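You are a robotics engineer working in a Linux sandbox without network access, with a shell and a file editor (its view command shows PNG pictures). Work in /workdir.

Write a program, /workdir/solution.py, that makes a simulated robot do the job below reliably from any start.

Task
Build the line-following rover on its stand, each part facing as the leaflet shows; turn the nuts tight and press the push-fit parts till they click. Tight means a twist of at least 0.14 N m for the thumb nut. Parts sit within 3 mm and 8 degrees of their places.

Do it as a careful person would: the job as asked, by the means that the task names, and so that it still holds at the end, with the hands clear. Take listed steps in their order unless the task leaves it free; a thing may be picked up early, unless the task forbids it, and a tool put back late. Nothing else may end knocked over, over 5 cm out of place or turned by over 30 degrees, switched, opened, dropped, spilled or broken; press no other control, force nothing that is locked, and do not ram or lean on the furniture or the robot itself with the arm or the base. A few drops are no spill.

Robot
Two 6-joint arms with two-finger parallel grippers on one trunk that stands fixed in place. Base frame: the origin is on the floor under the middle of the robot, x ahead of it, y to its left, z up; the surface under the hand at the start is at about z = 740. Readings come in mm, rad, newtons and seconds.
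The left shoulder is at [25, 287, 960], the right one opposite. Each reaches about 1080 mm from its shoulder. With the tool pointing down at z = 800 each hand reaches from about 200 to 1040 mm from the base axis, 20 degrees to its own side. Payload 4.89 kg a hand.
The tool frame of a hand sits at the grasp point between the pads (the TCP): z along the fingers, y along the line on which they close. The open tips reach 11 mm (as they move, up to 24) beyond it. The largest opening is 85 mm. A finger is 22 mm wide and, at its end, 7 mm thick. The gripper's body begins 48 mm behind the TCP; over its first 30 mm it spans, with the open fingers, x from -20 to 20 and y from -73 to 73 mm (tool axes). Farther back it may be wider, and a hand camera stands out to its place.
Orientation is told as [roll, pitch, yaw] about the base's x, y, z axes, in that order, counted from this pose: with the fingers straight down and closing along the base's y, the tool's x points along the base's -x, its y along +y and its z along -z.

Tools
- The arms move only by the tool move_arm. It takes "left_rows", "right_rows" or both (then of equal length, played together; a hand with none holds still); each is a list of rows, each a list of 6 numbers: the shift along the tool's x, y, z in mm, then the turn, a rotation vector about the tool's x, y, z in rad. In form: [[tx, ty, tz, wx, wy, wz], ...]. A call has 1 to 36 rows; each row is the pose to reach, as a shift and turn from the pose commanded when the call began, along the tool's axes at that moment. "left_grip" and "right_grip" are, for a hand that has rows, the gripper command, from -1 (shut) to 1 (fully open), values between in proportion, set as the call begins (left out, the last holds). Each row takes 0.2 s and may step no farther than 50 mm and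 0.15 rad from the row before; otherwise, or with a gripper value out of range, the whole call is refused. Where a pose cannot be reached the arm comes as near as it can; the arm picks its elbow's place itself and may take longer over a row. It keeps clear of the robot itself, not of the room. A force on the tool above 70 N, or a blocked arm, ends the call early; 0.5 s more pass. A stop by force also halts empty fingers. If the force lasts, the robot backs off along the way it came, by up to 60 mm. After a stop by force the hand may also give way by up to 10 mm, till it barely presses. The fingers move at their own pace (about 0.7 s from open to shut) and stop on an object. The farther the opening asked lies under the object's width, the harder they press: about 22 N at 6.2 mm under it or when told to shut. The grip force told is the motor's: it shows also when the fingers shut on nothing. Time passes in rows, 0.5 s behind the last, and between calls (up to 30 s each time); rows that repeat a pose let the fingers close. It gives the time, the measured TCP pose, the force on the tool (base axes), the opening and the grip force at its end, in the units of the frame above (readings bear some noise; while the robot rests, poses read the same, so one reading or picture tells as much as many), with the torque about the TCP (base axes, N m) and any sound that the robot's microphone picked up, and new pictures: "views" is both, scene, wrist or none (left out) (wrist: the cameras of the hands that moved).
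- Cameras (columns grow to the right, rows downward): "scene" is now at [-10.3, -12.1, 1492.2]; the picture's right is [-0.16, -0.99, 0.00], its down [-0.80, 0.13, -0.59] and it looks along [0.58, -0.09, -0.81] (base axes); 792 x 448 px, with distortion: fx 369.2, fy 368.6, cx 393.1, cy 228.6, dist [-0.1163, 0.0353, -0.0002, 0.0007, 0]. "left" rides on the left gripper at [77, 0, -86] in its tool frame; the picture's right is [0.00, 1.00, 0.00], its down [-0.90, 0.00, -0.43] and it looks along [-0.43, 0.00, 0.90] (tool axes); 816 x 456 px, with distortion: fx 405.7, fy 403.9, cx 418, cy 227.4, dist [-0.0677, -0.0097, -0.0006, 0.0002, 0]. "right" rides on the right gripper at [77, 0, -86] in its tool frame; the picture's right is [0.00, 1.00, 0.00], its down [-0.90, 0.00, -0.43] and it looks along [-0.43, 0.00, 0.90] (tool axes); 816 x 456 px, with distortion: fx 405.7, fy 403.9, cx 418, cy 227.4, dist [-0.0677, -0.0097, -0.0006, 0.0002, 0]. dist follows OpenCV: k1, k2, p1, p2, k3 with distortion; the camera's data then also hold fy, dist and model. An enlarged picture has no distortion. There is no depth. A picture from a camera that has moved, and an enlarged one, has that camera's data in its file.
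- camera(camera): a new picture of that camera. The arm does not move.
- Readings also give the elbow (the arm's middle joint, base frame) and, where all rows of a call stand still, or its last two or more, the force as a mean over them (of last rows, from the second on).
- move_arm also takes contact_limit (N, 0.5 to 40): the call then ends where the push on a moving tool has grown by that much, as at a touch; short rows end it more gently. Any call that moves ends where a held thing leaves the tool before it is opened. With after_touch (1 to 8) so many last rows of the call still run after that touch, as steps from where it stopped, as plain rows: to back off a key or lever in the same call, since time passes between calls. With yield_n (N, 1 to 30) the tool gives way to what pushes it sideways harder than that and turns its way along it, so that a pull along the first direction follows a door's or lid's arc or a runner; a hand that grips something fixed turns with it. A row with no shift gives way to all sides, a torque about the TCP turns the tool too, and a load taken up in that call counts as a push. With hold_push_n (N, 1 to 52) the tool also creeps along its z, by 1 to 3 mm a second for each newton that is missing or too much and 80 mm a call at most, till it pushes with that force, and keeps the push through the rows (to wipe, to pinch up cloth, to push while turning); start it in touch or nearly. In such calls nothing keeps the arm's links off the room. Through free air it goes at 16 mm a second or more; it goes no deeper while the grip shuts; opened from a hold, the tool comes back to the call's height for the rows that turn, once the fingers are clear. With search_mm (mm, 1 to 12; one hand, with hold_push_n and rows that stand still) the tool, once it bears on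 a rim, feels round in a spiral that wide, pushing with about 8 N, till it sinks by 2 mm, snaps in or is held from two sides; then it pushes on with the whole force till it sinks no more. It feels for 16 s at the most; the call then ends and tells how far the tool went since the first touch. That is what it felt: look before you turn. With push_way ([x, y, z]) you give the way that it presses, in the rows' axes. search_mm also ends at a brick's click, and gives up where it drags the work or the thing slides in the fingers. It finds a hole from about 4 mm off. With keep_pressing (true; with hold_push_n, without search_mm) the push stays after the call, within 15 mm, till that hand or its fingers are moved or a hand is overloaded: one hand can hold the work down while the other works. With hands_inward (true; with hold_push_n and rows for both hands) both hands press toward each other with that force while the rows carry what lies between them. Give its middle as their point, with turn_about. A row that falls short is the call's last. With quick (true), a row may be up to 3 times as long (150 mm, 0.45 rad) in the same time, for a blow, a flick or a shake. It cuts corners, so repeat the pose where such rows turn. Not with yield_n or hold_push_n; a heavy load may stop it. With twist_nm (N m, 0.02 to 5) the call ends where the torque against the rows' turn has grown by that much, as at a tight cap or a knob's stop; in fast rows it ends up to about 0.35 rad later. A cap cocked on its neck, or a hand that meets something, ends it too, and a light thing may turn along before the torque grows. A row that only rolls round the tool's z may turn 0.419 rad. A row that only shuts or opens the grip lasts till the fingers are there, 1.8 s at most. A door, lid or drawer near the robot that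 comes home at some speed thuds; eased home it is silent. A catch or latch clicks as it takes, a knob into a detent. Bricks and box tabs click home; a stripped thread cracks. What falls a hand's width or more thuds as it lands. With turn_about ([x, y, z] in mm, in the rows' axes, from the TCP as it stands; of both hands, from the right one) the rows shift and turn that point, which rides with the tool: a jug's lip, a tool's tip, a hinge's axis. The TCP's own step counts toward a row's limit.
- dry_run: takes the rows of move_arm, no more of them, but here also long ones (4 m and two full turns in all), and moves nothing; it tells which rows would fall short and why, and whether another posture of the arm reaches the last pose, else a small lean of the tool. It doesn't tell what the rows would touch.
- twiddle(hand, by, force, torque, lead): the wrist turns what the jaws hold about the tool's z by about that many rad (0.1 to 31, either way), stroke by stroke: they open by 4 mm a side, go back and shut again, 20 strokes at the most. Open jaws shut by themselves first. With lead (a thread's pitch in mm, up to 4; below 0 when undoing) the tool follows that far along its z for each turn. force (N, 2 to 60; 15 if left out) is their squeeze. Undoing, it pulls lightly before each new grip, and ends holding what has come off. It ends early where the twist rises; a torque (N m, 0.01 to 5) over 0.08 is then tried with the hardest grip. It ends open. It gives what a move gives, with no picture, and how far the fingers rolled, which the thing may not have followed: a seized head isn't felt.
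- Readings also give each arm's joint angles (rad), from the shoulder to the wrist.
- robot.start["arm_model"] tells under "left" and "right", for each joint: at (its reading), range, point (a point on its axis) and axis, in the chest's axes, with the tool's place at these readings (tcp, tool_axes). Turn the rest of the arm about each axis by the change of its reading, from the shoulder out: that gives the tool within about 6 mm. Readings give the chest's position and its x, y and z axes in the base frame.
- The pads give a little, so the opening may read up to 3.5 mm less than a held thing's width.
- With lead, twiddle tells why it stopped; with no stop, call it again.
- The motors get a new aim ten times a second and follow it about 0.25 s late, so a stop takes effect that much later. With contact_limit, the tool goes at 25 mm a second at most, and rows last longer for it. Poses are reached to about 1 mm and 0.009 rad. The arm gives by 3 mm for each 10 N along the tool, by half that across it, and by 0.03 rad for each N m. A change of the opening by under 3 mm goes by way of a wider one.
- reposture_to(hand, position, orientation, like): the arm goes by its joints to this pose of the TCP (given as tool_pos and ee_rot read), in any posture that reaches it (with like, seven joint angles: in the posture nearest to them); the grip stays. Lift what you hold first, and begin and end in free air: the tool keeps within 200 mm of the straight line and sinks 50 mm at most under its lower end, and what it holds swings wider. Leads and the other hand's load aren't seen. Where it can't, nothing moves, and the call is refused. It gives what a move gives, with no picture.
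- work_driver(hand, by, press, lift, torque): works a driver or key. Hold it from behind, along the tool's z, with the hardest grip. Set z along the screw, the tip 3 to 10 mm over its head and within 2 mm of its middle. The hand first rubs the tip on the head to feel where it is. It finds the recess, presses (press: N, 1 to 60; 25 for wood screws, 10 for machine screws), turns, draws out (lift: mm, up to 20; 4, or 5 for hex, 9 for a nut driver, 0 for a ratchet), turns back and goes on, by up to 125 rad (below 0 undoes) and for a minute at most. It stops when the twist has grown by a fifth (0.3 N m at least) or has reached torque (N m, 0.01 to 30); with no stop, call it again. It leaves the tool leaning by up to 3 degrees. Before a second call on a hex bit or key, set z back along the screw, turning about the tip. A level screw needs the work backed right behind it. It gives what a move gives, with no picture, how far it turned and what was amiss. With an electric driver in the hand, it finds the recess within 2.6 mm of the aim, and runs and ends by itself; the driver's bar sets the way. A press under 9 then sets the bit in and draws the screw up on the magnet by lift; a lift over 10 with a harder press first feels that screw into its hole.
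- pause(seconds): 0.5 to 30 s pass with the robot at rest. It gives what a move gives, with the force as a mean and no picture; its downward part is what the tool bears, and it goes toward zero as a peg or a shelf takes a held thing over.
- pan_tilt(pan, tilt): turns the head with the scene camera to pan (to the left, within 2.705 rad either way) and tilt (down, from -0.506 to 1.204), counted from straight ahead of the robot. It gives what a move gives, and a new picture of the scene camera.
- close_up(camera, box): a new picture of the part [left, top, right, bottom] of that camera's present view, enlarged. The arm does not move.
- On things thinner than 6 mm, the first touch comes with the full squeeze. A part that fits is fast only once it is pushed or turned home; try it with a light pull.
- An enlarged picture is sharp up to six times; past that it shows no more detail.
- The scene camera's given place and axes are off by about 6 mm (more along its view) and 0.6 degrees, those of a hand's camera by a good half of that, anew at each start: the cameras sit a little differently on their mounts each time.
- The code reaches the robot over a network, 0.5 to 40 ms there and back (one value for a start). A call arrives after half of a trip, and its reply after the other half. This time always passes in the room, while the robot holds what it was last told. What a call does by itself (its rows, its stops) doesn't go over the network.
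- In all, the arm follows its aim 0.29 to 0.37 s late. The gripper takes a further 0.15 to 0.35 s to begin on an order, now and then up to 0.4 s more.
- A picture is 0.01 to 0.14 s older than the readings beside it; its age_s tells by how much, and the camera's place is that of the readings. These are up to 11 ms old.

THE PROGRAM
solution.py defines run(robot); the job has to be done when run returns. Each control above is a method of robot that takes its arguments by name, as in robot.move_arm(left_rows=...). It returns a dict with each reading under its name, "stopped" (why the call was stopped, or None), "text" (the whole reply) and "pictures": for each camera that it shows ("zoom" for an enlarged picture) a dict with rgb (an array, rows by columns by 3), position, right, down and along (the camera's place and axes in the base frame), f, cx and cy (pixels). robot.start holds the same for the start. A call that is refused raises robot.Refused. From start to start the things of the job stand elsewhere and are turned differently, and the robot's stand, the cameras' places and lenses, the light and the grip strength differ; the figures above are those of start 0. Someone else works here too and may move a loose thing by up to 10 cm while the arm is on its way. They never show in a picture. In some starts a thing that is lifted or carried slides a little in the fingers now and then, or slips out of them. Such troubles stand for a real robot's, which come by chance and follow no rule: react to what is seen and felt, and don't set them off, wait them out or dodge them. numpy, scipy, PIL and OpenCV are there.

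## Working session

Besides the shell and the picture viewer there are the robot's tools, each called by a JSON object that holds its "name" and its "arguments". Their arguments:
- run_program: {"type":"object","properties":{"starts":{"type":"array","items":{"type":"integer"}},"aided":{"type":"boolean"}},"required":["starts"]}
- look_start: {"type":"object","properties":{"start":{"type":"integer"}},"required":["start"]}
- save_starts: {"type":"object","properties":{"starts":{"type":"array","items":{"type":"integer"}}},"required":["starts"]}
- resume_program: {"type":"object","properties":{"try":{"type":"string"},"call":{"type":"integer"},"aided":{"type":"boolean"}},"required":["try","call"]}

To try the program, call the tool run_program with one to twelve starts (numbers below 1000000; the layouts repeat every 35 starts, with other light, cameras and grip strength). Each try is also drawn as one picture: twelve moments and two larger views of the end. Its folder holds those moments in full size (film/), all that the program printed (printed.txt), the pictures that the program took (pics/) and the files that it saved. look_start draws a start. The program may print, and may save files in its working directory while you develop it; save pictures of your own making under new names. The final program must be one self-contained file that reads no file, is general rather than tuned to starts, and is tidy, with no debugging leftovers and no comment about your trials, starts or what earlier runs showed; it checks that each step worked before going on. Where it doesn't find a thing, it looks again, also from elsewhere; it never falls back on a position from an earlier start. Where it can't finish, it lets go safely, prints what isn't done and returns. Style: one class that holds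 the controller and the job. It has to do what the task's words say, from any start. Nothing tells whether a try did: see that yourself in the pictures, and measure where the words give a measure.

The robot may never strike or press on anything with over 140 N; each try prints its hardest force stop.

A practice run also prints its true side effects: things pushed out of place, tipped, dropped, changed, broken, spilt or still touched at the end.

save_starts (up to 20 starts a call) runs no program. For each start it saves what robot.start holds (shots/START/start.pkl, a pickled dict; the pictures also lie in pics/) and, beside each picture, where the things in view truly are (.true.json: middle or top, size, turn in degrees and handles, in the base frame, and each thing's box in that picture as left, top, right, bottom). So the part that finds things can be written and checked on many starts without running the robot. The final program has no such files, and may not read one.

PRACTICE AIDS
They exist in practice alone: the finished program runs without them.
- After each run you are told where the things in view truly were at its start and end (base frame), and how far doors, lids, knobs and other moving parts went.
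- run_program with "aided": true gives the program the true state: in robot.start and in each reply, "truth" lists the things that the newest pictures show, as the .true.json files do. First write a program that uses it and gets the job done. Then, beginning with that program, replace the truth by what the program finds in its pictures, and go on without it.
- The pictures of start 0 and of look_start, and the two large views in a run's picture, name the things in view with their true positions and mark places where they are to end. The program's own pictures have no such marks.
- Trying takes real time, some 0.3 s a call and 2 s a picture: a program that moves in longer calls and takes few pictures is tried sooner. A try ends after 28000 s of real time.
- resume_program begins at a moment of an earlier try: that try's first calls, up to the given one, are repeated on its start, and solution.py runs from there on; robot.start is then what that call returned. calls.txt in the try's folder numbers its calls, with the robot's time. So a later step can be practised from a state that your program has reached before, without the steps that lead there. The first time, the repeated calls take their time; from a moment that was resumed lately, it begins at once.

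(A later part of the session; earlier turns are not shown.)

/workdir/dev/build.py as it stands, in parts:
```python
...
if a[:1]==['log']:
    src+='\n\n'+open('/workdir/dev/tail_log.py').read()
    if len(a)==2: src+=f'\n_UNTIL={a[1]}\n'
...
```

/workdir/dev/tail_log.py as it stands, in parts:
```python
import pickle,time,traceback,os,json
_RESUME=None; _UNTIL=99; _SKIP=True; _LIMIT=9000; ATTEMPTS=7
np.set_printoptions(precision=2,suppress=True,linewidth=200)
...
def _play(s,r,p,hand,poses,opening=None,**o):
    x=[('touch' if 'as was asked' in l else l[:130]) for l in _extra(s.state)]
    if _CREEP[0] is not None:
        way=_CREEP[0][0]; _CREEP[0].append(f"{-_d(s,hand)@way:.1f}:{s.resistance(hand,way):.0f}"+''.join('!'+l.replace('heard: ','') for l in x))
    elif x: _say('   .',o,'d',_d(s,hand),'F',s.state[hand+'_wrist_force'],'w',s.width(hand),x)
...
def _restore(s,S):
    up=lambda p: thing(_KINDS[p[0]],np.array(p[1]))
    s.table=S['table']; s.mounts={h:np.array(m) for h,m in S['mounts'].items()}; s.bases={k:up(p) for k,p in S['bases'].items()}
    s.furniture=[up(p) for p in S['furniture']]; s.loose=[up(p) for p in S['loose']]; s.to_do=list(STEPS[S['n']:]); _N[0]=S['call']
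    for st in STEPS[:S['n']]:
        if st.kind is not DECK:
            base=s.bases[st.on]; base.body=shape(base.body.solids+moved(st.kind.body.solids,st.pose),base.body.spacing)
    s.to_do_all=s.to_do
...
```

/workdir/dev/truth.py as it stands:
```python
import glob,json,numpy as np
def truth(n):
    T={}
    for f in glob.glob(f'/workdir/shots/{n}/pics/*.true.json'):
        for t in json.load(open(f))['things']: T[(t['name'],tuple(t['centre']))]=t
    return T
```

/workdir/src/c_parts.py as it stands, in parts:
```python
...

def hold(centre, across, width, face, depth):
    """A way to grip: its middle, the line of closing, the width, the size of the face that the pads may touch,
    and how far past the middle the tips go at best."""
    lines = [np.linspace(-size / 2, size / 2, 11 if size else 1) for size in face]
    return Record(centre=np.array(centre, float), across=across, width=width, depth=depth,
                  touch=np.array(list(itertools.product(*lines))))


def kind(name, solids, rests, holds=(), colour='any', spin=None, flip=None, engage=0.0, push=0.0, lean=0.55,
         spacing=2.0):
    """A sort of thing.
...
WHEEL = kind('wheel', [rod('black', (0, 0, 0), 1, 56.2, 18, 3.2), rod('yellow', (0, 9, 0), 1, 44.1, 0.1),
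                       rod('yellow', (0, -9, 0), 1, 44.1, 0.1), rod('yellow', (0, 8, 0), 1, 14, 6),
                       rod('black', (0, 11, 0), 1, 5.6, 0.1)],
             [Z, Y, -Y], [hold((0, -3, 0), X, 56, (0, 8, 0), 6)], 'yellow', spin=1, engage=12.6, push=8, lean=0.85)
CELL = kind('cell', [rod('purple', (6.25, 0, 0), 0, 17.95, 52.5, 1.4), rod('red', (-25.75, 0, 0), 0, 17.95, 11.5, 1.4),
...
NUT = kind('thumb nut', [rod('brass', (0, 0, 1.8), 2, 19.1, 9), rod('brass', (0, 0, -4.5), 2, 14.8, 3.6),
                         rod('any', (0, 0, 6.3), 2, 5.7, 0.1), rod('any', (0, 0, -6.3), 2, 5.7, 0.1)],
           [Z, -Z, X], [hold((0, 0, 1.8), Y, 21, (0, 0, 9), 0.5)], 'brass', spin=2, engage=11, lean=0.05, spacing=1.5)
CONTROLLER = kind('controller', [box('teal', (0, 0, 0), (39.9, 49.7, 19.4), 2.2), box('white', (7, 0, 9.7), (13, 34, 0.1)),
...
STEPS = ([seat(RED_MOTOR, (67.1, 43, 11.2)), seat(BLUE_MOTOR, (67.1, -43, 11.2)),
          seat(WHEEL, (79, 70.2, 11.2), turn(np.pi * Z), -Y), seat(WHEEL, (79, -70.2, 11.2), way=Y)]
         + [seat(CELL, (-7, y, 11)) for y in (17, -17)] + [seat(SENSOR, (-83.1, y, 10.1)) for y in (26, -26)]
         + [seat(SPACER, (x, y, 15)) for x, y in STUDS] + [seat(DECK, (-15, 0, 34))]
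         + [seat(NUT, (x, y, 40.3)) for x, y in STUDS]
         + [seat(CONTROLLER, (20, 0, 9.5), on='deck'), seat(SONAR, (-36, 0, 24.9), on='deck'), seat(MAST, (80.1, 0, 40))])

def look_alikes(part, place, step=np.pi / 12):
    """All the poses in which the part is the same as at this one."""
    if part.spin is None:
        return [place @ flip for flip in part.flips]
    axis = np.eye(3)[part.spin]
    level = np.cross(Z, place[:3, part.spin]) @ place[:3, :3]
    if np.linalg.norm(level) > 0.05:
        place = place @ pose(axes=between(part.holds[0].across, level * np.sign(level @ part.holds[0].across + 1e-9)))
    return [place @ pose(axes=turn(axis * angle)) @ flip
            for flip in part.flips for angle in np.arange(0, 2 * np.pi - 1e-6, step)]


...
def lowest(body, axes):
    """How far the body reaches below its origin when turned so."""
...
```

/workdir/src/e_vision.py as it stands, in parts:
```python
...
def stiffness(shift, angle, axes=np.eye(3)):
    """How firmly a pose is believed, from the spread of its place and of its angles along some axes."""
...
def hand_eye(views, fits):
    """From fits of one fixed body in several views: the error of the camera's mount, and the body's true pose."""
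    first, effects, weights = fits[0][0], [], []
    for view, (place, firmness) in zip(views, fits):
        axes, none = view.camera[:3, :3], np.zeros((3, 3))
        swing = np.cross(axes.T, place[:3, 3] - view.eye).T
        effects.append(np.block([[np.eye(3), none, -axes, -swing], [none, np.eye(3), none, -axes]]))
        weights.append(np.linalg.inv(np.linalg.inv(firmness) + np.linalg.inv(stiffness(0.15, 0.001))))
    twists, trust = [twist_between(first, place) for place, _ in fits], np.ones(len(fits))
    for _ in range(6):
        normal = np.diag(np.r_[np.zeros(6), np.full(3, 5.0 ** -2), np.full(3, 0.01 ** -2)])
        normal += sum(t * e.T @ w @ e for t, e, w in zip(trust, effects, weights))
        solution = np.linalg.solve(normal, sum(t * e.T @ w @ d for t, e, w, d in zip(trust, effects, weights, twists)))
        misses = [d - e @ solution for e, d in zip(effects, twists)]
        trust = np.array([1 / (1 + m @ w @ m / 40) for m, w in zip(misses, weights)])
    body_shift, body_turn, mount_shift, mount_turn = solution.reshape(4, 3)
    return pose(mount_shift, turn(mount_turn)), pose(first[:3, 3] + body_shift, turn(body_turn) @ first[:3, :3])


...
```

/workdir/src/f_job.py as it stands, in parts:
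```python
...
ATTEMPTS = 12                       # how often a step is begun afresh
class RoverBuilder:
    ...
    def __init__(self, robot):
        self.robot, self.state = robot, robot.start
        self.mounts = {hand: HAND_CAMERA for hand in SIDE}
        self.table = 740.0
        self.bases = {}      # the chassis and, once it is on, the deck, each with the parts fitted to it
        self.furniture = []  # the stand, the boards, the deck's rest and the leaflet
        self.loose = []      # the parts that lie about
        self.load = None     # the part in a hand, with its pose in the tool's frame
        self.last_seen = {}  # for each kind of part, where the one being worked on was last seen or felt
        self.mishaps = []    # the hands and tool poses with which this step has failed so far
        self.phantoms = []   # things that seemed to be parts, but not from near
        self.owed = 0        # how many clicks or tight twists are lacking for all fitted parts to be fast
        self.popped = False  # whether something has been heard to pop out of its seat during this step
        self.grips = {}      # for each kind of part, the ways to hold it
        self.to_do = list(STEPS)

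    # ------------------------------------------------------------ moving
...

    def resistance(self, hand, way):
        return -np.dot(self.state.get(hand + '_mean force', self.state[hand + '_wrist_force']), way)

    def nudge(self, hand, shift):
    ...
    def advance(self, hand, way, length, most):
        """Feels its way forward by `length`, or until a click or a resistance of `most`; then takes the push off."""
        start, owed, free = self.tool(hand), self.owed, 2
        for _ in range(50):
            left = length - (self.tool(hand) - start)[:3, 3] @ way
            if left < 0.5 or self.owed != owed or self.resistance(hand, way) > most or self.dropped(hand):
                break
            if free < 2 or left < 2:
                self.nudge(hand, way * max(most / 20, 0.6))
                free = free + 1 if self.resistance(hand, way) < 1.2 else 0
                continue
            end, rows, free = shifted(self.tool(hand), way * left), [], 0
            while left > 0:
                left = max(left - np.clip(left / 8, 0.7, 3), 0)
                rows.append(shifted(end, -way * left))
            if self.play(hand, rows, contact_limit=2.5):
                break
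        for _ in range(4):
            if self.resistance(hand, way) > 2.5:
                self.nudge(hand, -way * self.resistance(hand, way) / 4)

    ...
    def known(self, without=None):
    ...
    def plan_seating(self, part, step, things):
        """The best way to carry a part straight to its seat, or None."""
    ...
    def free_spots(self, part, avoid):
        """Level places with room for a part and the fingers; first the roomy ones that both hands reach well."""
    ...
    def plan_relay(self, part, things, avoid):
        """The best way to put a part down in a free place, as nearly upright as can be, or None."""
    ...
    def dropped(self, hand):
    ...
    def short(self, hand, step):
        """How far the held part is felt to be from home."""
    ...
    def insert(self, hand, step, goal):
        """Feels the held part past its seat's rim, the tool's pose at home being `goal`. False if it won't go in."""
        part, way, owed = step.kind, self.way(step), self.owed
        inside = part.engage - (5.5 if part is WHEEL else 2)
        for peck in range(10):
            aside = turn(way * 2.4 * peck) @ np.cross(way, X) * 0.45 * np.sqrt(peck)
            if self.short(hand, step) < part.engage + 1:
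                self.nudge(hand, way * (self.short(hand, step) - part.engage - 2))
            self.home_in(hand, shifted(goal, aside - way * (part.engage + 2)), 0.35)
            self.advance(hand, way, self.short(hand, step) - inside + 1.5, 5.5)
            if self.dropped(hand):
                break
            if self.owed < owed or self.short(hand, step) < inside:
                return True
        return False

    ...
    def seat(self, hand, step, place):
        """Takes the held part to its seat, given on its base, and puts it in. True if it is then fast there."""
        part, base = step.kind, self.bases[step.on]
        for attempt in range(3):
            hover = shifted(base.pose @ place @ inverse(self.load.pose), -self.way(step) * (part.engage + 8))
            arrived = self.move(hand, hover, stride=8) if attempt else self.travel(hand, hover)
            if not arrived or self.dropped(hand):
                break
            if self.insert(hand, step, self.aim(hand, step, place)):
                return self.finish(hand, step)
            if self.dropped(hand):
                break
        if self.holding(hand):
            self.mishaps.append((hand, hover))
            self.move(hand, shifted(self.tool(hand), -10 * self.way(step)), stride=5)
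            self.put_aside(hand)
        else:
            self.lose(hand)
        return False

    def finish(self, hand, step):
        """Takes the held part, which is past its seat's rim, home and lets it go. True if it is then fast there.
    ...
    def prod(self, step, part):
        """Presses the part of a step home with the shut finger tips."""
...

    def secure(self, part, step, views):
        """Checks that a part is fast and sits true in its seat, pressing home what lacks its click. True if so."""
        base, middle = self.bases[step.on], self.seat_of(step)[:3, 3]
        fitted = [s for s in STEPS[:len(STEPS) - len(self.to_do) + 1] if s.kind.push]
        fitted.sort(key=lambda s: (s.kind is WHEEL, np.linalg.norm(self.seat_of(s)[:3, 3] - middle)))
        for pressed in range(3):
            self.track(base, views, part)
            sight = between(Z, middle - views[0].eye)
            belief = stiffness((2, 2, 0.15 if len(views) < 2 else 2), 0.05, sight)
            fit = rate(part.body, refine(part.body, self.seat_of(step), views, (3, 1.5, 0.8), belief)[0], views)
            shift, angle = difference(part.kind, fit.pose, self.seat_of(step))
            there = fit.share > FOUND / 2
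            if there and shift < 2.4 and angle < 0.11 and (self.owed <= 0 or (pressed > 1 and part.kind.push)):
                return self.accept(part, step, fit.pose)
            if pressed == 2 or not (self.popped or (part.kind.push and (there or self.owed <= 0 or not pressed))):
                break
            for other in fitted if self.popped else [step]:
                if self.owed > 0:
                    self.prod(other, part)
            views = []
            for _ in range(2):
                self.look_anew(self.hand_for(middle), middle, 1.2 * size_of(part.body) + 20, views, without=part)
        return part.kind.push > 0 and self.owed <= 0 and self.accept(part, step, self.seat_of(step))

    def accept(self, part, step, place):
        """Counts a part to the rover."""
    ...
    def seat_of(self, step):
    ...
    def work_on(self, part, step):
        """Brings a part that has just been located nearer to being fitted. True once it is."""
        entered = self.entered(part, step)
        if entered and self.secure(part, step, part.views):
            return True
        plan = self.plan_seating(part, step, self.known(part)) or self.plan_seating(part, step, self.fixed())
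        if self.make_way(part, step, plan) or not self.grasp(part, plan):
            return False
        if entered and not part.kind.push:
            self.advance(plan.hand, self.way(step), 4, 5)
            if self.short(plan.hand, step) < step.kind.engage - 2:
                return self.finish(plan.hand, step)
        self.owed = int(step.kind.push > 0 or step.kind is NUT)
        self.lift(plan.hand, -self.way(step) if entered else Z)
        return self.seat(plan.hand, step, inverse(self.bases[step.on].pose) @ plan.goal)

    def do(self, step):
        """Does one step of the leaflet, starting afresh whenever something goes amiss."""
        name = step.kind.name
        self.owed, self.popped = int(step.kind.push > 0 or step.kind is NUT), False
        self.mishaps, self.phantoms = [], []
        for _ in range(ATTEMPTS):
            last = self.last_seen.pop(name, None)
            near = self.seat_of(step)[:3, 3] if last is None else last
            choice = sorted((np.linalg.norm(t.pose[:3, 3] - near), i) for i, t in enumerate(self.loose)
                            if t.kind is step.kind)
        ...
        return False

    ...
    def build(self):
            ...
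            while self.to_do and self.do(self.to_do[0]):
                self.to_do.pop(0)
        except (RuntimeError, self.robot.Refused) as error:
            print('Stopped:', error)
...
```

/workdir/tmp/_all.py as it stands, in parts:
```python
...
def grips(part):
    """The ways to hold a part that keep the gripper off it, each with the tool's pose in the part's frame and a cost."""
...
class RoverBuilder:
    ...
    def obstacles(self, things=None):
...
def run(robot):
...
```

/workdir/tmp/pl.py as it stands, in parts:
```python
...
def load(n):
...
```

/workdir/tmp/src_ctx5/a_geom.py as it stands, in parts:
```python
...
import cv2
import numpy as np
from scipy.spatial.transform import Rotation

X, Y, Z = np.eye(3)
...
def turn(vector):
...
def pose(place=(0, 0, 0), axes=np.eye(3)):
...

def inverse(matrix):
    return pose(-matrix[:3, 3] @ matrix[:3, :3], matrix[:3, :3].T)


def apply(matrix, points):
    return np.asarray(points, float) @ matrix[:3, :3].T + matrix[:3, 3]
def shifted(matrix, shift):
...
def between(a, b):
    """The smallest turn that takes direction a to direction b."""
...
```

```bash
cd /workdir && python dev/tr.py 021_start0 12 13 | cut -c1-220 | head -36; python dev/tr.py 021_start3 8 | cut -c1-260 | head -30; python dev/tr.py 021_start2 12 13 | cut -c1-200 | head -14
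```

```text
##### 021_start0 .39, -0.21, -0.32, -0.15, 0.14, 0.02]))] missing {} weak [('thumb nut', np.float64(0.3))]
[ 933s c519] == 12 deck
[ 944s c524] locate deck True [840.8 283.8 751. ] z[0.14 0.02 0.99] moved [0.13 0. ] views [100, 101] share 0.84
[ 946s c524] plan left w 57 open 70 cost 0 take z [-0.14 -0.02 -0.99] goal [588.8 -9.8 827.1] z[-0. -0. -1.] spare 77
[ 956s c532] take w 57.2 [-0.41 0. 0.02 -0.17 -0.22 -0.19] view 102
[ 961s c535] aim held [ 0.26 -0.11 0. -0. 0.03 0.09] base [ 0.55 0.15 -0.05 -0. 0.08 0. ] view 103
[ 966s c541] adv 5.5 [-0.1 0. 17. ] 12.2:-1 [-0.2 -0.2 12.2] w 57.2
[ 995s c552] adv 8 [-0.2 -0.2 12.2] -0.5:1!touch -0.4:0 -0.6:2 -0.6:4 -0.6:5 -0.6:7 -0.6:7 -0.7:10 -0.6:5 -0.6:3 -0.6:0 [-0.1 -0.5 -0.6] w 57.2
[ 999s c556] seated view 104 [-0.64 -0.35 0.49 0.02 -0.18 -0.18] share 0.8 owed 0 base [-0.24 0.13 -0.07 0.16 -0.32 0.01]
[ 999s c556] == 13 thumb nut
[1011s c562] locate thumb nut True [ 668.8 -149.5 746.4] z[ 0. -0.01 1. ] moved [0.93 0.03] views [105, 106] share 0.66
[1014s c562] plan right w 21 open 28 cost 0 take z [-0. 0.01 -1. ] goal [531.4 34. 838.3] z[ 0. 0. -1.] spare 261
[1024s c571] take w 21 [ 0.56 0. 0.21 -0.09 0.1 -0.13] view 107
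[1032s c575] aim held [ 0.05 -0.12 -0.31 -0.19 0.76 -0. ] base [ 0.27 -0.18 0.44 -0.05 0.08 0.03] view 108
[1051s c590] adv 5.5 [ 0. 0.3 12.9] 10.8:1!touch 10.8:-0 10.9:3 10.9:2 10.9:5 10.9:5 10.7:7 10.7:3 10.7:3 10.8:0 [ 0.6 0.5 10.8] w 21.0
[1069s c604] adv 5.5 [ 0.1 0.5 12.6] 10.6:0!touch 10.6:1 10.6:2 10.6:3 10.6:5 10.4:6 10.4:3 10.3:0 [-1.3 0. 10.3] w 21.0
[1086s c618] adv 5.5 [ 0.9 -0.4 12.8] 10.4:1!touch 10.4:0 10.3:3 10.3:5 10.3:5 10.3:7 10.3:4 10.3:1 [ 0.9 -0.2 10.3] w 21.0
[1104s c632] adv 5.5 [-0.8 -0.4 13.6] 10.5:0!touch 10.5:0 10.4:2 10.4:2 10.4:5 10:5 8.7:3 6.5:1 [-0.5 -0.1 6.5] w 21.0
[1116s c639] adv 5 [-0.5 -0.1 6.5] 3.9:0!touch 3.9:1 3.9:2 3.9:1 3.9:4 3.9:6 3.9:2 [-0.8 -0.1 3.9] w 20.4
[1180s c643] twiddle [532.6, 33.2, 836.4] ['fingers rolled: 20.071', 'strokes: 7']
[1247s c649] twiddle [532.7, 33.6, 837.7] ['fingers rolled: 15.708', 'strokes: 6']
[1285s c655] twiddle [532.8, 33.8, 837.2] ['fingers rolled: 2.74', 'strokes: 4', 'stopped: the twist at the wrist rose to the torque asked for']
[1285s c655] tighten owed 0 [-0.7 1.3 -1.2]
[1289s c659] NOT SEATED view 109 [-1.36 1.63 -0.96 -0.69 -0.88 0.01] share 0.58 owed 0 base [-1.48 0.65 0.6 -0.14 0.3 -0.59]
[1302s c666] locate thumb nut True [532.9 34. 812.2] z[0.01 0.02 1. ] moved [0.56 0.04] views [110, 111] share 0.68
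[1303s c666] NOT SEATED view 111 [-0.27 1.25 3.18 1.25 4.3 -0.02] share -0.42 owed 0 base [-0.74 4.62 0.3 -0.03 0.15 2.77]
[1303s c666] plan NONE
[1303s c666] plan NONE
[1306s c666] RELAY left w 21 open 34 cost 0 take z [-0.01 -0.02 -1. ] goal [461.6 147.7 782.8] z[-0. -0. -1.] spare 284
[1317s c676] take w 20.8 [ 0.01 0. 0.81 0.07 -0.03 0.02] view 112
[1322s c678] . {} d [516.9 61.7 865.2] w 0 ['stopped in row 6 (left hand): the held thing left the tool; the commanded pose is now the measured one']
[1322s c678] TRAVEL FAILED left [461.6 147.7 800.6] z[ 0. -0. -1.] from [516.9 61.7 865.2] z[-0.01 -0.01 -1. ]
[1323s c679] LOST {'thumb nut': ([516.73, 61.34, 838.97])}
[1323s c679] put down {'thumb nut': ([516.73, 61.34, 838.97])}
[1354s c687] HUNT thumb nut [516.73 61.34 838.97] ['[ 413.2 -287.2 748.1] z[ 0.06 -0.17 0.98]', '[ 554.1 -356.7 755.2] z[ 0.09 -0.05 0.99]', '[ 676.4 -314.3 747.1] z[ 0.08 -0.15 0.99]']
[1370s c694] locate thumb nut True [ 413.6 -287.4 746.7] z[-0.01 -0.02 1. ] moved [1.49 0.17] views [116, 117] share 0.56
##### 021_start3 0.14, 0.18])), ('right',  ([ 2.41, 2.21, -1.24, 0.02, -0.19, -0.02]))] missing {} weak []
[ 636s c343] == 8 spacer
[ 648s c350] locate spacer True [585.7 173.4 754.7] z[ 0.01 -0. 1. ] moved [0.74 0. ] views [74, 75] share 0.34
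[ 656s c350] plan left w 12 open 25 cost 0 take z [-0.01 0. -1. ] goal [681.3 183.7 812.6] z[ 0. 0. -1.] spare 272
[ 669s c358] take w 11.3 [ 0.44 0. 0.18 -0.03 -0.07 -0.12] view 76
[ 677s c361] aim held [-0.53 -0.01 -0.14 0.04 -0.94 0. ] base [ 0.73 -0.15 0.4 -0.23 -0.1 0.02] view 77
[ 684s c367] adv 5.5 [-0.2 0.2 46.4] 42.4:-1 [-0. 0.1 42.4] w 11.3
[ 690s c369] adv 8 [-0. 0.1 42.4] -0.8:2 [ 0.3 -0.3 -0.8] w 11.3
[ 694s c373] NOT SEATED view 78 [ 0.57 0.03 0.02 1.93 -0.05 0. ] share 0.09 owed 0 base [-0.18 -0.27 -0.17 -0.27 -0. 0.19]
[ 712s c380] locate spacer True [681.9 182.9 786.6] z[0. 0. 1.] moved [0.69 0. ] views [79, 80, 81] share 0.26
[ 713s c380] seated view 81 [ 0.39 -0.13 -0.45 0.11 0.31 -0. ] share 0.27 owed 0 base [-0.12 -0.17 -0.09 0.32 -0.09 -0.03]
##### 021_start2 5, -0.2 ])), ('right',  ([ 2.04, -1.31, -0.92, -0.22, -0.22, -0.09]))] missing {} weak []
[ 998s c532] == 12 deck
[1009s c537] locate deck True [837.9 352.9 751.2] z[0.03 0.1 0.99] moved [0.4 0.01] views [105, 106] share 0.85
[1012s c537] plan left w 57 open 70 cost 0 take z [-0.03 -0.1 -0.99] goal [589.1 89.7 827.3] z[ 0. -0.01 -1. ] spare 156
[1023s c546] take w 56.7 [-0.58 0. -0.3 0.03 -0.01 -0.01] view 107
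[1030s c550] aim held [ 0.13 -0.17 -0.19 0.08 0.01 -0.02] base [ 0.07 0.15 -0.24 0.12 0.14 0.1 ] view 108
[1036s c556] adv 5.5 [-0.5 0.1 17.5] 11.5:-1 [ 0.4 0.3 11.6] w 56.7
[1061s c566] adv 8 [ 0.4 0.3 11.6] 0.4:1!touch 0.2:2 0:3 -0.1:5 -0.1:5 -0.1:8 -0.1:8 -0.1:10 -0.1:6 0.2:1 [-0. 0.5 0.2] w 56.7
[1065s c570] seated view 109 [-0.31 0.76 1.32 0.34 -0.85 -0.05] share 0.79 owed 0 base [-0.62 -0.02 0.73 0.03 -0.21 0. ]
[1065s c570] == 13 thumb nut
[1078s c576] locate thumb nut True [ 476.3 -137.9 754.5] z[-0. 0. 1.] moved [0.71 0.03] views [110, 111] share 0.66
[1078s c576] plan NONE
[1078s c576] plan NONE
[1083s c576] RELAY right w 21 open 34 cost 0 take z [ 0. -0. -1.] goal [ 567.5 -124.5 782.3] z[ 0. 0. -1.] spare 190
```

```bash
cd /workdir && cat tmp/pl.py; cat dev/sv.py; cat dev/lib.py
```

```text
exec(open('/workdir/dev/sv.py').read())
import sys
def load(n):
    L=slog(n); s=RoverBuilder(Record(start={})); s.mounts=L['mounts']; s.table=L['table']
    F=pickle.load(open(f'tmp/sv_{n}.pkl','rb')); th=things_from(dict(things=[(a,b) for a,b,c in F]))
    s.bases={'chassis':th[0]}; s.furniture=[t for t in th[1:] if t.kind in (LEAFLET,STAND,DECK_REST,*BOARDS.values())]; s.loose=[t for t in th[1:] if all(t is not f for f in s.furniture)]
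    return s
if __name__=='__main__':
  for n in map(int,sys.argv[1:]):
    s=load(n); out=[]; t0=time.process_time()
    for k,step in enumerate(STEPS):
        c=sorted((t for t in s.loose if t.kind is step.kind),key=lambda t:np.linalg.norm((t.pose-s.seat_of(step))[:3,3]))
        part=c[0]; tag=''
        for it in range(4):
            plan=s.plan_seating(part,step,s.known(part))
            if plan: tag+=plan.hand[0]; break
            if s.plan_seating(part,step,s.fixed()): tag+='B'; break
            r=s.plan_relay(part,s.known(part),[s.seat_of(step)[:3,3],part.pose[:3,3]])
            if not r: tag+='NONE '+brief(part.pose); break
            tag+=">"+str((r.goal-s.chassis)[:2,3].round()); part.pose=shifted(r.goal,-3*Z)
        if step.kind.push and not s.plan_prod(step,s.known(part)): tag+='(noprod)'
        s.accept(part,step,s.seat_of(step)); s.to_do.pop(0)
        out.append(step.kind.name[:3]+':'+tag)
    print(n,f'{time.process_time()-t0:.0f}s',' '.join(out),flush=True)
"""offline survey check against truth"""
exec(open('/workdir/dev/off.py').read()); exec(open('/workdir/dev/truth.py').read())
RUNS={0:'016_start0',2:'016_start2',**{n:f'019_start{n}' for n in range(3,11)},**{n:f'020_start{n}' for n in [1]+list(range(11,20))}}
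def rundir(n): return '/workdir/runs/'+RUNS[n]
def slog(n): return pickle.load(open(rundir(n)+'/log.pkl','rb'))
def compare(n,things):
    T=[t for t in truth(n).values()]; out=[]
    for name,P in things:
        if name in('chassis','stand','board','leaflet','deck rest'): continue
        key={'red motor':'motor','blue motor':'motor','deck':'deck','thumb nut':'nut','sonar':'sonar'}.get(name,name)
        c=[t for t in T if key in t['name']]
        b=KINDS[name].body; mid=apply(P,(b.low+b.high)/2)
        if c:
            t=min(c,key=lambda t:np.linalg.norm(mid-t['centre'])); d=np.linalg.norm(mid-t['centre'])
            if d>6: out.append(f"{name}@{mid.round()} d={d:.0f}")
    return out
def builder(n):
    """a builder with chassis and furniture found, and the sweep's views"""
    L=slog(n); s=RoverBuilder(Record(start={})); s.mounts=L['mounts']; s.table=L['table']; th=things_from(L)
    s.bases={'chassis':th[0]}; s.furniture=[t for t in th[1:] if t.kind in (LEAFLET,STAND,*BOARDS.values())]
    s.old=[t for t in th[1:] if all(t is not f for f in s.furniture)]
    return s,[view_from(e,L['mounts']) for e in L['log'][:30] if e['radius']==400]
import glob,pickle,sys,time
_src=''.join(open(f).read() for f in sorted(glob.glob('/workdir/src/[a-z]_*.py')))
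open('/workdir/tmp/_all.py','w').write(_src)
exec(compile(_src,'/workdir/tmp/_all.py','exec'),globals())
np.set_printoptions(precision=2,suppress=True,linewidth=160)
```

```bash
cd /workdir && cp -r src tmp/src_ctx6 && python - <<'EOF'
import re
def sub(f,a,b,n=1):
    s=open(f).read(); assert s.count(a)==n,(f,a,s.count(a)); open(f,'w').write(s.replace(a,b))
sub('src/a_geom.py','''def inverse(matrix):
    return pose(-matrix[:3, 3] @ matrix[:3, :3], matrix[:3, :3].T)


''','')
sub('src/a_geom.py','import numpy as np\n','import numpy as np\nfrom numpy.linalg import inv as inverse\n')
sub('src/e_vision.py','np.linalg.inv(np.linalg.inv(firmness) + np.linalg.inv(stiffness(0.15, 0.001)))','inverse(inverse(firmness) + inverse(stiffness(0.15, 0.001)))')
sub('src/c_parts.py','''[Z, Y, -Y], [hold((0, -3, 0), X, 56, (0, 8, 0), 6)], 'yellow', spin=1, engage=12.6, push=8, lean=0.85)''',
'''[Z, Y, -Y], [hold((0, y, 0), X, 56, (0, 8, 0), 6) for y in (-3, 3)], 'yellow',
             spin=1, engage=12.6, push=4.5, lean=0.85)''')
F='src/f_job.py'
sub(F,'''    def resistance(self, hand, way):
        return -np.dot(self.state.get(hand + '_mean force', self.state[hand + '_wrist_force']), way)
''','''    def force(self, hand):
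        return np.array(self.state.get(hand + '_mean force', self.state[hand + '_wrist_force']))

    def resistance(self, hand, way):
        return -self.force(hand) @ way
''')
sub(F,'''                self.nudge(hand, way * max(most / 20, 0.6))
''','''                aside = self.force(hand) + way * self.resistance(hand, way)
                self.nudge(hand, way * max(most / 20, 0.6) + aside / 10 * (np.linalg.norm(aside) > 1.5))
''')
sub(F,'''        """Feels its way forward by `length`, or until a click or a resistance of `most`; then takes the push off."""
''','''        """Feels its way forward by `length`, or until a click, a pop or a resistance of `most`.

        It gives way to what pushes it sideways, and at the end it takes the push off.
        """
''')
sub(F,'''        inside = part.engage - (5.5 if part is WHEEL else 2)
''','''        inside, most = (part.engage - 5.5, 2.7) if part is WHEEL else (part.engage - 2, 5.5)
''')
sub(F,'''self.short(hand, step) - inside + 1.5, 5.5)
            if self.dropped(hand):
''','''self.short(hand, step) - inside + 1.5, most)
            if self.dropped(hand) or self.owed > owed:
''')
sub(F,'''                return self.finish(hand, step)
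            if self.dropped(hand):
                break
''','''                return self.finish(hand, step)
            if self.dropped(hand) or self.owed > due(part):
                break
''')
sub(F,'''    def secure(self, part, step, views):
''','''    def refasten(self, steps, middle, part, due):
        """Presses the parts of some steps home, nearest to a point first, while over `due` clicks are lacking."""
        for step in sorted(steps, key=lambda s: (s.kind is WHEEL, np.linalg.norm(self.seat_of(s)[:3, 3] - middle))):
            if step.kind.push and self.owed > due:
                self.prod(step, part)

    def secure(self, part, step, views):
''')
sub(F,'''        fitted = [s for s in STEPS[:len(STEPS) - len(self.to_do) + 1] if s.kind.push]
        fitted.sort(key=lambda s: (s.kind is WHEEL, np.linalg.norm(self.seat_of(s)[:3, 3] - middle)))
''','')
sub(F,'''            if pressed == 2 or not (self.popped or (part.kind.push and (there or self.owed <= 0 or not pressed))):
                break
            for other in fitted if self.popped else [step]:
                if self.owed > 0:
                    self.prod(other, part)
''','''            if pressed == 2 or not ((self.popped or part.kind.push) and (there or self.owed <= 0 or not pressed)):
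                break
            self.refasten([step] + (self.done if self.popped else []), middle, part, 0)
''')
sub(F,"        self.owed = int(step.kind.push > 0 or step.kind is NUT)\n","        self.owed = due(step.kind)\n")
sub(F,"self.owed, self.popped = int(step.kind.push > 0 or step.kind is NUT), False","self.owed, self.popped = due(step.kind), False")
sub(F,'''        for _ in range(ATTEMPTS):
''','''        for _ in range(ATTEMPTS):
            self.refasten(self.done, self.seat_of(step)[:3, 3], None, due(step.kind))
''')
sub(F,"        self.to_do = list(STEPS)\n","        self.done, self.to_do = [], list(STEPS)\n")
sub(F,"                self.to_do.pop(0)\n","                self.done.append(self.to_do.pop(0))\n")
sub('src/c_parts.py','''def look_alikes(''','''def due(part):
    """How many clicks or tight twists it takes to make a part fast."""
    return int(part.push > 0 or part is NUT)


def look_alikes(''')
T='dev/tail_log.py'
sub(T,"s.to_do=list(STEPS[S['n']:]);","s.to_do=list(STEPS[S['n']:]); s.done=list(STEPS[:S['n']]);")
sub(T,'''{s.resistance(hand,way):.0f}"+''','''{s.resistance(hand,way):.0f}"+(lambda a:'('+','.join(f'{v:.0f}' for v in a)+')' if np.linalg.norm(a)>1.5 else '')(s.force(hand)+way*s.resistance(hand,way))+''')
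sub(T,"_SKIP=True; _LIMIT=9000","_SKIP=True; _LIMIT=5000")
EOF
cat > tmp/pl2.py <<'EOF'
"""every kind in every rest: how many relays until it can be seated?"""
exec(open('/workdir/tmp/pl.py').read().split("if __name__")[0])
n=int(sys.argv[1]); s=load(n); seen_k=set()
for k,step in enumerate(STEPS):
    c=sorted((t for t in s.loose if t.kind is step.kind),key=lambda t:np.linalg.norm((t.pose-s.seat_of(step))[:3,3])); part=c[0]
    if step.kind.name not in seen_k and (len(sys.argv)<3 or step.kind.name[:3] in sys.argv[2:]):
        seen_k.add(step.kind.name); spot=s.free_spots(part,[])[0]
        for up in step.kind.rests:
          for yaw in (0.3,2.2):
            t0=time.process_time(); axes=turn(Z*yaw)@between(up,Z); part.pose=pose(spot+Z*lowest(part.body,axes),axes); tag=''
            for it in range(5):
                plan=s.plan_seating(part,step,s.known(part))
                if plan: tag+=plan.hand[0]; break
                r=s.plan_relay(part,s.known(part),[s.seat_of(step)[:3,3],part.pose[:3,3]])
                if not r: tag+='NONE'; break
                part.pose=shifted(r.goal,-3*Z); tag+=f"{part.pose[2,:3].round(1)}>"
            print(step.kind.name,up.round(1),yaw,tag,f'{time.process_time()-t0:.0f}s',flush=True)
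    s.accept(part,step,s.seat_of(step)); s.to_do.pop(0)
EOF
(timeout 560 python tmp/pl2.py 7 whe red cel lin > tmp/pl2a.txt 2>&1 &) ; timeout 560 python tmp/pl2.py 3 spa thu con son mas > tmp/pl2b.txt 2>&1; sleep 5; cat tmp/pl2a.txt tmp/pl2b.txt
```

```text
red motor [0. 0. 1.] 0.3 r 3s
red motor [0. 0. 1.] 2.2 r 1s
red motor [-0. -0. -1.] 0.3 [1. 0. 0.]>[0. 0. 1.]>r 7s
red motor [-0. -0. -1.] 2.2 [-1.  0.  0.]>[0. 0. 1.]>r 4s
red motor [1. 0. 0.] 0.3 [0. 0. 1.]>r 4s
red motor [1. 0. 0.] 2.2 [1. 0. 0.]>[0. 0. 1.]>r 8s
red motor [-1. -0. -0.] 0.3 [-1.  0.  0.]>[0. 0. 1.]>r 4s
red motor [-1. -0. -0.] 2.2 r 1s
red motor [0. 1. 0.] 0.3 [0. 0. 1.]>r 3s
red motor [0. 1. 0.] 2.2 [0. 1. 0.]>[0. 0. 1.]>r 4s
red motor [ 0.4 -0.9  0. ] 0.3 [0. 0. 1.]>r 3s
red motor [ 0.4 -0.9  0. ] 2.2 [0. 0. 1.]>r 1s
wheel [0. 0. 1.] 0.3 r 2s
wheel [0. 0. 1.] 2.2 r 2s
wheel [0. 1. 0.] 0.3 [-0.  0. -1.]>r 48s
wheel [0. 1. 0.] 2.2 [0. 0. 1.]>r 55s
wheel [-0. -1. -0.] 0.3 l 17s
wheel [-0. -1. -0.] 2.2 l 15s
cell [0. 0. 1.] 0.3 r 4s
cell [0. 0. 1.] 2.2 r 2s
cell [1. 0. 0.] 0.3 [ 0.  0. -1.]>r 21s
cell [1. 0. 0.] 2.2 [ 0.  0. -1.]>r 13s
cell [-1. -0. -0.] 0.3 r 7s
cell [-1. -0. -0.] 2.2 r 7s
line sensor [0. 0. 1.] 0.3 l 2s
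line sensor [0. 0. 1.] 2.2 l 1s
line sensor [-0. -0. -1.] 0.3 [-1.  0.  0.]>[0. 0. 1.]>l 5s
line sensor [-0. -0. -1.] 2.2 [-1.  0.  0.]>[0. 0. 1.]>l 5s
line sensor [1. 0. 0.] 0.3 l 2s
line sensor [1. 0. 0.] 2.2 [0. 0. 1.]>r 3s
line sensor [-1. -0. -0.] 0.3 [0. 0. 1.]>r 3s
line sensor [-1. -0. -0.] 2.2 [0. 0. 1.]>r 2s
line sensor [0. 1. 0.] 0.3 [0. 0. 1.]>r 4s
line sensor [0. 1. 0.] 2.2 l 0s
line sensor [-0. -1. -0.] 0.3 [0. 0. 1.]>r 2s
line sensor [-0. -1. -0.] 2.2 [0. 0. 1.]>r 4s
spacer [0. 0. 1.] 0.3 l 8s
spacer [0. 0. 1.] 2.2 l 7s
spacer [1. 0. 0.] 0.3 [0. 0. 1.]>l 49s
spacer [1. 0. 0.] 2.2 [0. 0. 1.]>l 51s
thumb nut [0. 0. 1.] 0.3 l 1s
thumb nut [0. 0. 1.] 2.2 l 1s
thumb nut [-0. -0. -1.] 0.3 [ 0.  0. -1.]>[ 0.  0. -1.]>[ 0.  0. -1.]>[ 0.  0. -1.]>[ 0.  0. -1.]> 88s
thumb nut [-0. -0. -1.] 2.2 [ 0.  0. -1.]>[ 0.  0. -1.]>[ 0.  0. -1.]>[ 0.  0. -1.]>[ 0.  0. -1.]> 60s
thumb nut [1. 0. 0.] 0.3 [0. 0. 1.]>l 2s
thumb nut [1. 0. 0.] 2.2 [0. 0. 1.]>l 2s
controller [0. 0. 1.] 0.3 l 1s
controller [0. 0. 1.] 2.2 l 1s
controller [-0. -0. -1.] 0.3 [1. 0. 0.]>[0. 0. 1.]>l 3s
controller [-0. -0. -1.] 2.2 [-1.  0.  0.]>l 2s
controller [1. 0. 0.] 0.3 [0. 0. 1.]>l 2s
controller [1. 0. 0.] 2.2 [0. 0. 1.]>l 2s
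controller [-1. -0. -0.] 0.3 [0. 0. 1.]>l 1s
controller [-1. -0. -0.] 2.2 l 0s
controller [0. 1. 0.] 0.3 [0. 0. 1.]>l 1s
controller [0. 1. 0.] 2.2 [0. 0. 1.]>l 1s
controller [-0. -1. -0.] 0.3 l 1s
controller [-0. -1. -0.] 2.2 r 0s
sonar [0. 0. 1.] 0.3 l 1s
sonar [0. 0. 1.] 2.2 r 1s
sonar [-0. -0. -1.] 0.3 [1. 0. 0.]>[0. 0. 1.]>l 4s
sonar [-0. -0. -1.] 2.2 [1. 0. 0.]>[0. 0. 1.]>l 5s
sonar [1. 0. 0.] 0.3 [0. 0. 1.]>r 2s
sonar [1. 0. 0.] 2.2 [0. 0. 1.]>r 2s
sonar [-1. -0. -0.] 0.3 l 0s
sonar [-1. -0. -0.] 2.2 r 1s
sonar [0. 1. 0.] 0.3 [0. 0. 1.]>r 1s
sonar [0. 1. 0.] 2.2 l 0s
sonar [-0. -1. -0.] 0.3 l 1s
sonar [-0. -1. -0.] 2.2 r 0s
mast [0. 0. 1.] 0.3 l 3s
mast [0. 0. 1.] 2.2 l 2s
mast [ 1.   0.  -0.1] 0.3 l 5s
mast [ 1.   0.  -0.1] 2.2 r 3s
```

```bash
cd /workdir && python - <<'EOF'
def sub(f,a,b,n=1):
    s=open(f).read(); assert s.count(a)==n,(f,a,s.count(a)); open(f,'w').write(s.replace(a,b))
C='src/c_parts.py'
sub(C,'''def hold(centre, across, width, face, depth):
    """A way to grip: its middle, the line of closing, the width, the size of the face that the pads may touch,
    and how far past the middle the tips go at best."""
''','''def hold(centre, across, width, face, depth, aside=np.zeros(3)):
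    """A way to grip: its middle, the line of closing, the width and the size of the face that the pads may touch.

    The fingers point at a spot `aside` from the middle, and at best their tips go `depth` past it.
    """
''')
sub(C,'''    return Record(centre=np.array(centre, float), across=across, width=width, depth=depth,
                  touch=np.array(list(itertools.product(*lines))))''','''    return Record(centre=centre + aside, across=across, width=width, depth=depth,
                  touch=np.array(list(itertools.product(*lines))) - aside)''')
sub(C,'''[Z, -Z, X], [hold((0, 0, 1.8), Y, 21, (0, 0, 9), 0.5)], 'brass', spin=2, engage=11, lean=0.05, spacing=1.5)''',
'''[Z, -Z, X], [hold((0, 0, 1.8), Y, 21, (0, 0, 9), 0.5), hold((0, 0, 1.8), Y, 21, (0, 0, 9), 6, -9 * Z)],
           'brass', spin=2, engage=11, lean=0.05, spacing=1.5)''')
EOF
sed -i 's/tag+=f"{part.pose\[2,:3\].round(1)}>"/tag+=f"{part.pose[2,:3].round(1)}(c{r.grip.cost:.1f} lean {lean_of(r.place@r.grip.tool):.2f},{lean_of(r.goal@r.grip.tool):.2f})>"/' tmp/pl2.py
timeout 560 python tmp/pl2.py 3 thu
```

```text
thumb nut [0. 0. 1.] 0.3 l 10s
thumb nut [0. 0. 1.] 2.2 l 10s
thumb nut [-0. -0. -1.] 0.3 [1. 0. 0.](c0.9 lean 0.79,0.79)>[0. 0. 1.](c0.2 lean 0.79,0.79)>l 24s
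thumb nut [-0. -0. -1.] 2.2 [-1. -0.  0.](c1.4 lean 1.05,0.52)>[0. 0. 1.](c0.2 lean 0.79,0.79)>l 22s
thumb nut [1. 0. 0.] 0.3 [0. 0. 1.](c0.2 lean 0.79,0.79)>l 17s
thumb nut [1. 0. 0.] 2.2 [0. 0. 1.](c0.2 lean 0.79,0.79)>l 17s
```

```bash
cd /workdir && python - <<'EOF' 2>&1 | head -50
import sys; sys.argv=['x','3']
exec(open('/workdir/tmp/pl.py').read().split("if __name__")[0])
import cProfile,pstats
s=load(3)
def go():
  for k,step in enumerate(STEPS):
    c=sorted((t for t in s.loose if t.kind is step.kind),key=lambda t:np.linalg.norm((t.pose-s.seat_of(step))[:3,3])); part=c[0]
    t0=time.process_time(); plan=s.plan_seating(part,step,s.known(part)); print(k,step.kind.name[:4],bool(plan),round(time.process_time()-t0,1),len(s.grips[step.kind.name]),end=' | ')
    s.accept(part,step,s.seat_of(step)); s.to_do.pop(0)
cProfile.run('go()','/tmp/prof'); print(len(s.obstacles())); pstats.Stats('/tmp/prof').sort_stats('cumtime').print_stats(22)
EOF
```

```text
0 red  True 2.9 1008 | 1 blue True 3.0 1008 | 2 whee True 2.5 416 | 3 whee True 2.3 416 | 4 cell True 6.3 702 | 5 cell True 1.5 702 | 6 line True 2.8 668 | 7 line True 1.9 668 | 8 spac True 9.0 428 | 9 spac True 5.2 428 | 10 spac True 6.4 428 | 11 spac True 9.2 428 | 12 deck True 2.2 160 | 13 thum True 12.4 224 | 14 thum True 19.1 224 | 15 thum True 13.4 224 | 16 thum False 0.0 224 | 17 cont True 1.5 692 | 18 sona True 1.5 544 | 19 mast True 5.4 332 | 36152
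Mon Dec 21 23:36:01 2026    /tmp/prof

         22100697 function calls (22089972 primitive calls) in 123.316 seconds

   Ordered by: cumulative time
   List reduced from 159 to 22 due to restriction <22>

   ncalls  tottime  percall  cumtime  percall filename:lineno(function)
        1    0.000    0.000  123.347  123.347 {built-in method builtins.exec}
        1    0.000    0.000  123.347  123.347 <string>:1(<module>)
        1    0.002    0.002  123.347  123.347 <stdin>:5(go)
       20    0.037    0.002  114.810    5.740 /workdir/tmp/_all.py:1433(plan_seating)
       20    0.819    0.041  114.749    5.737 /workdir/tmp/_all.py:1400(plan)
  1817/20    0.133    0.000  100.490    5.024 /workdir/tmp/_all.py:516(cheapest)
     1153    0.019    0.000  100.476    0.087 /workdir/tmp/_all.py:1420(extra)
    22383    1.314    0.000   99.837    0.004 /workdir/tmp/_all.py:1385(hardship)
    18694    0.375    0.000   81.084    0.004 /workdir/tmp/_all.py:1422(<lambda>)
    12281   19.419    0.002   71.861    0.006 /workdir/tmp/_all.py:475(clearance)
    19939   38.172    0.002   46.766    0.002 /workdir/tmp/_all.py:462(nearest)
    60850    7.818    0.000   30.303    0.000 /workdir/tmp/_all.py:422(posture)
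    22383    0.077    0.000   21.966    0.001 {built-in method builtins.all}
    66460    0.159    0.000   21.910    0.000 /workdir/tmp/_all.py:1388(<genexpr>)
    44077    0.339    0.000   21.751    0.000 /workdir/tmp/_all.py:440(reachable)
     3689    0.070    0.000   19.198    0.005 /workdir/tmp/_all.py:1427(<lambda>)
       11    0.972    0.088   11.738    1.067 /workdir/tmp/_all.py:490(grips)
       20    0.019    0.001    8.530    0.427 /workdir/tmp/_all.py:1704(accept)
       19    0.060    0.003    8.508    0.448 /workdir/tmp/_all.py:120(shape)
     1286    1.311    0.001    7.547    0.006 /workdir/tmp/_all.py:90(edges_of)
```

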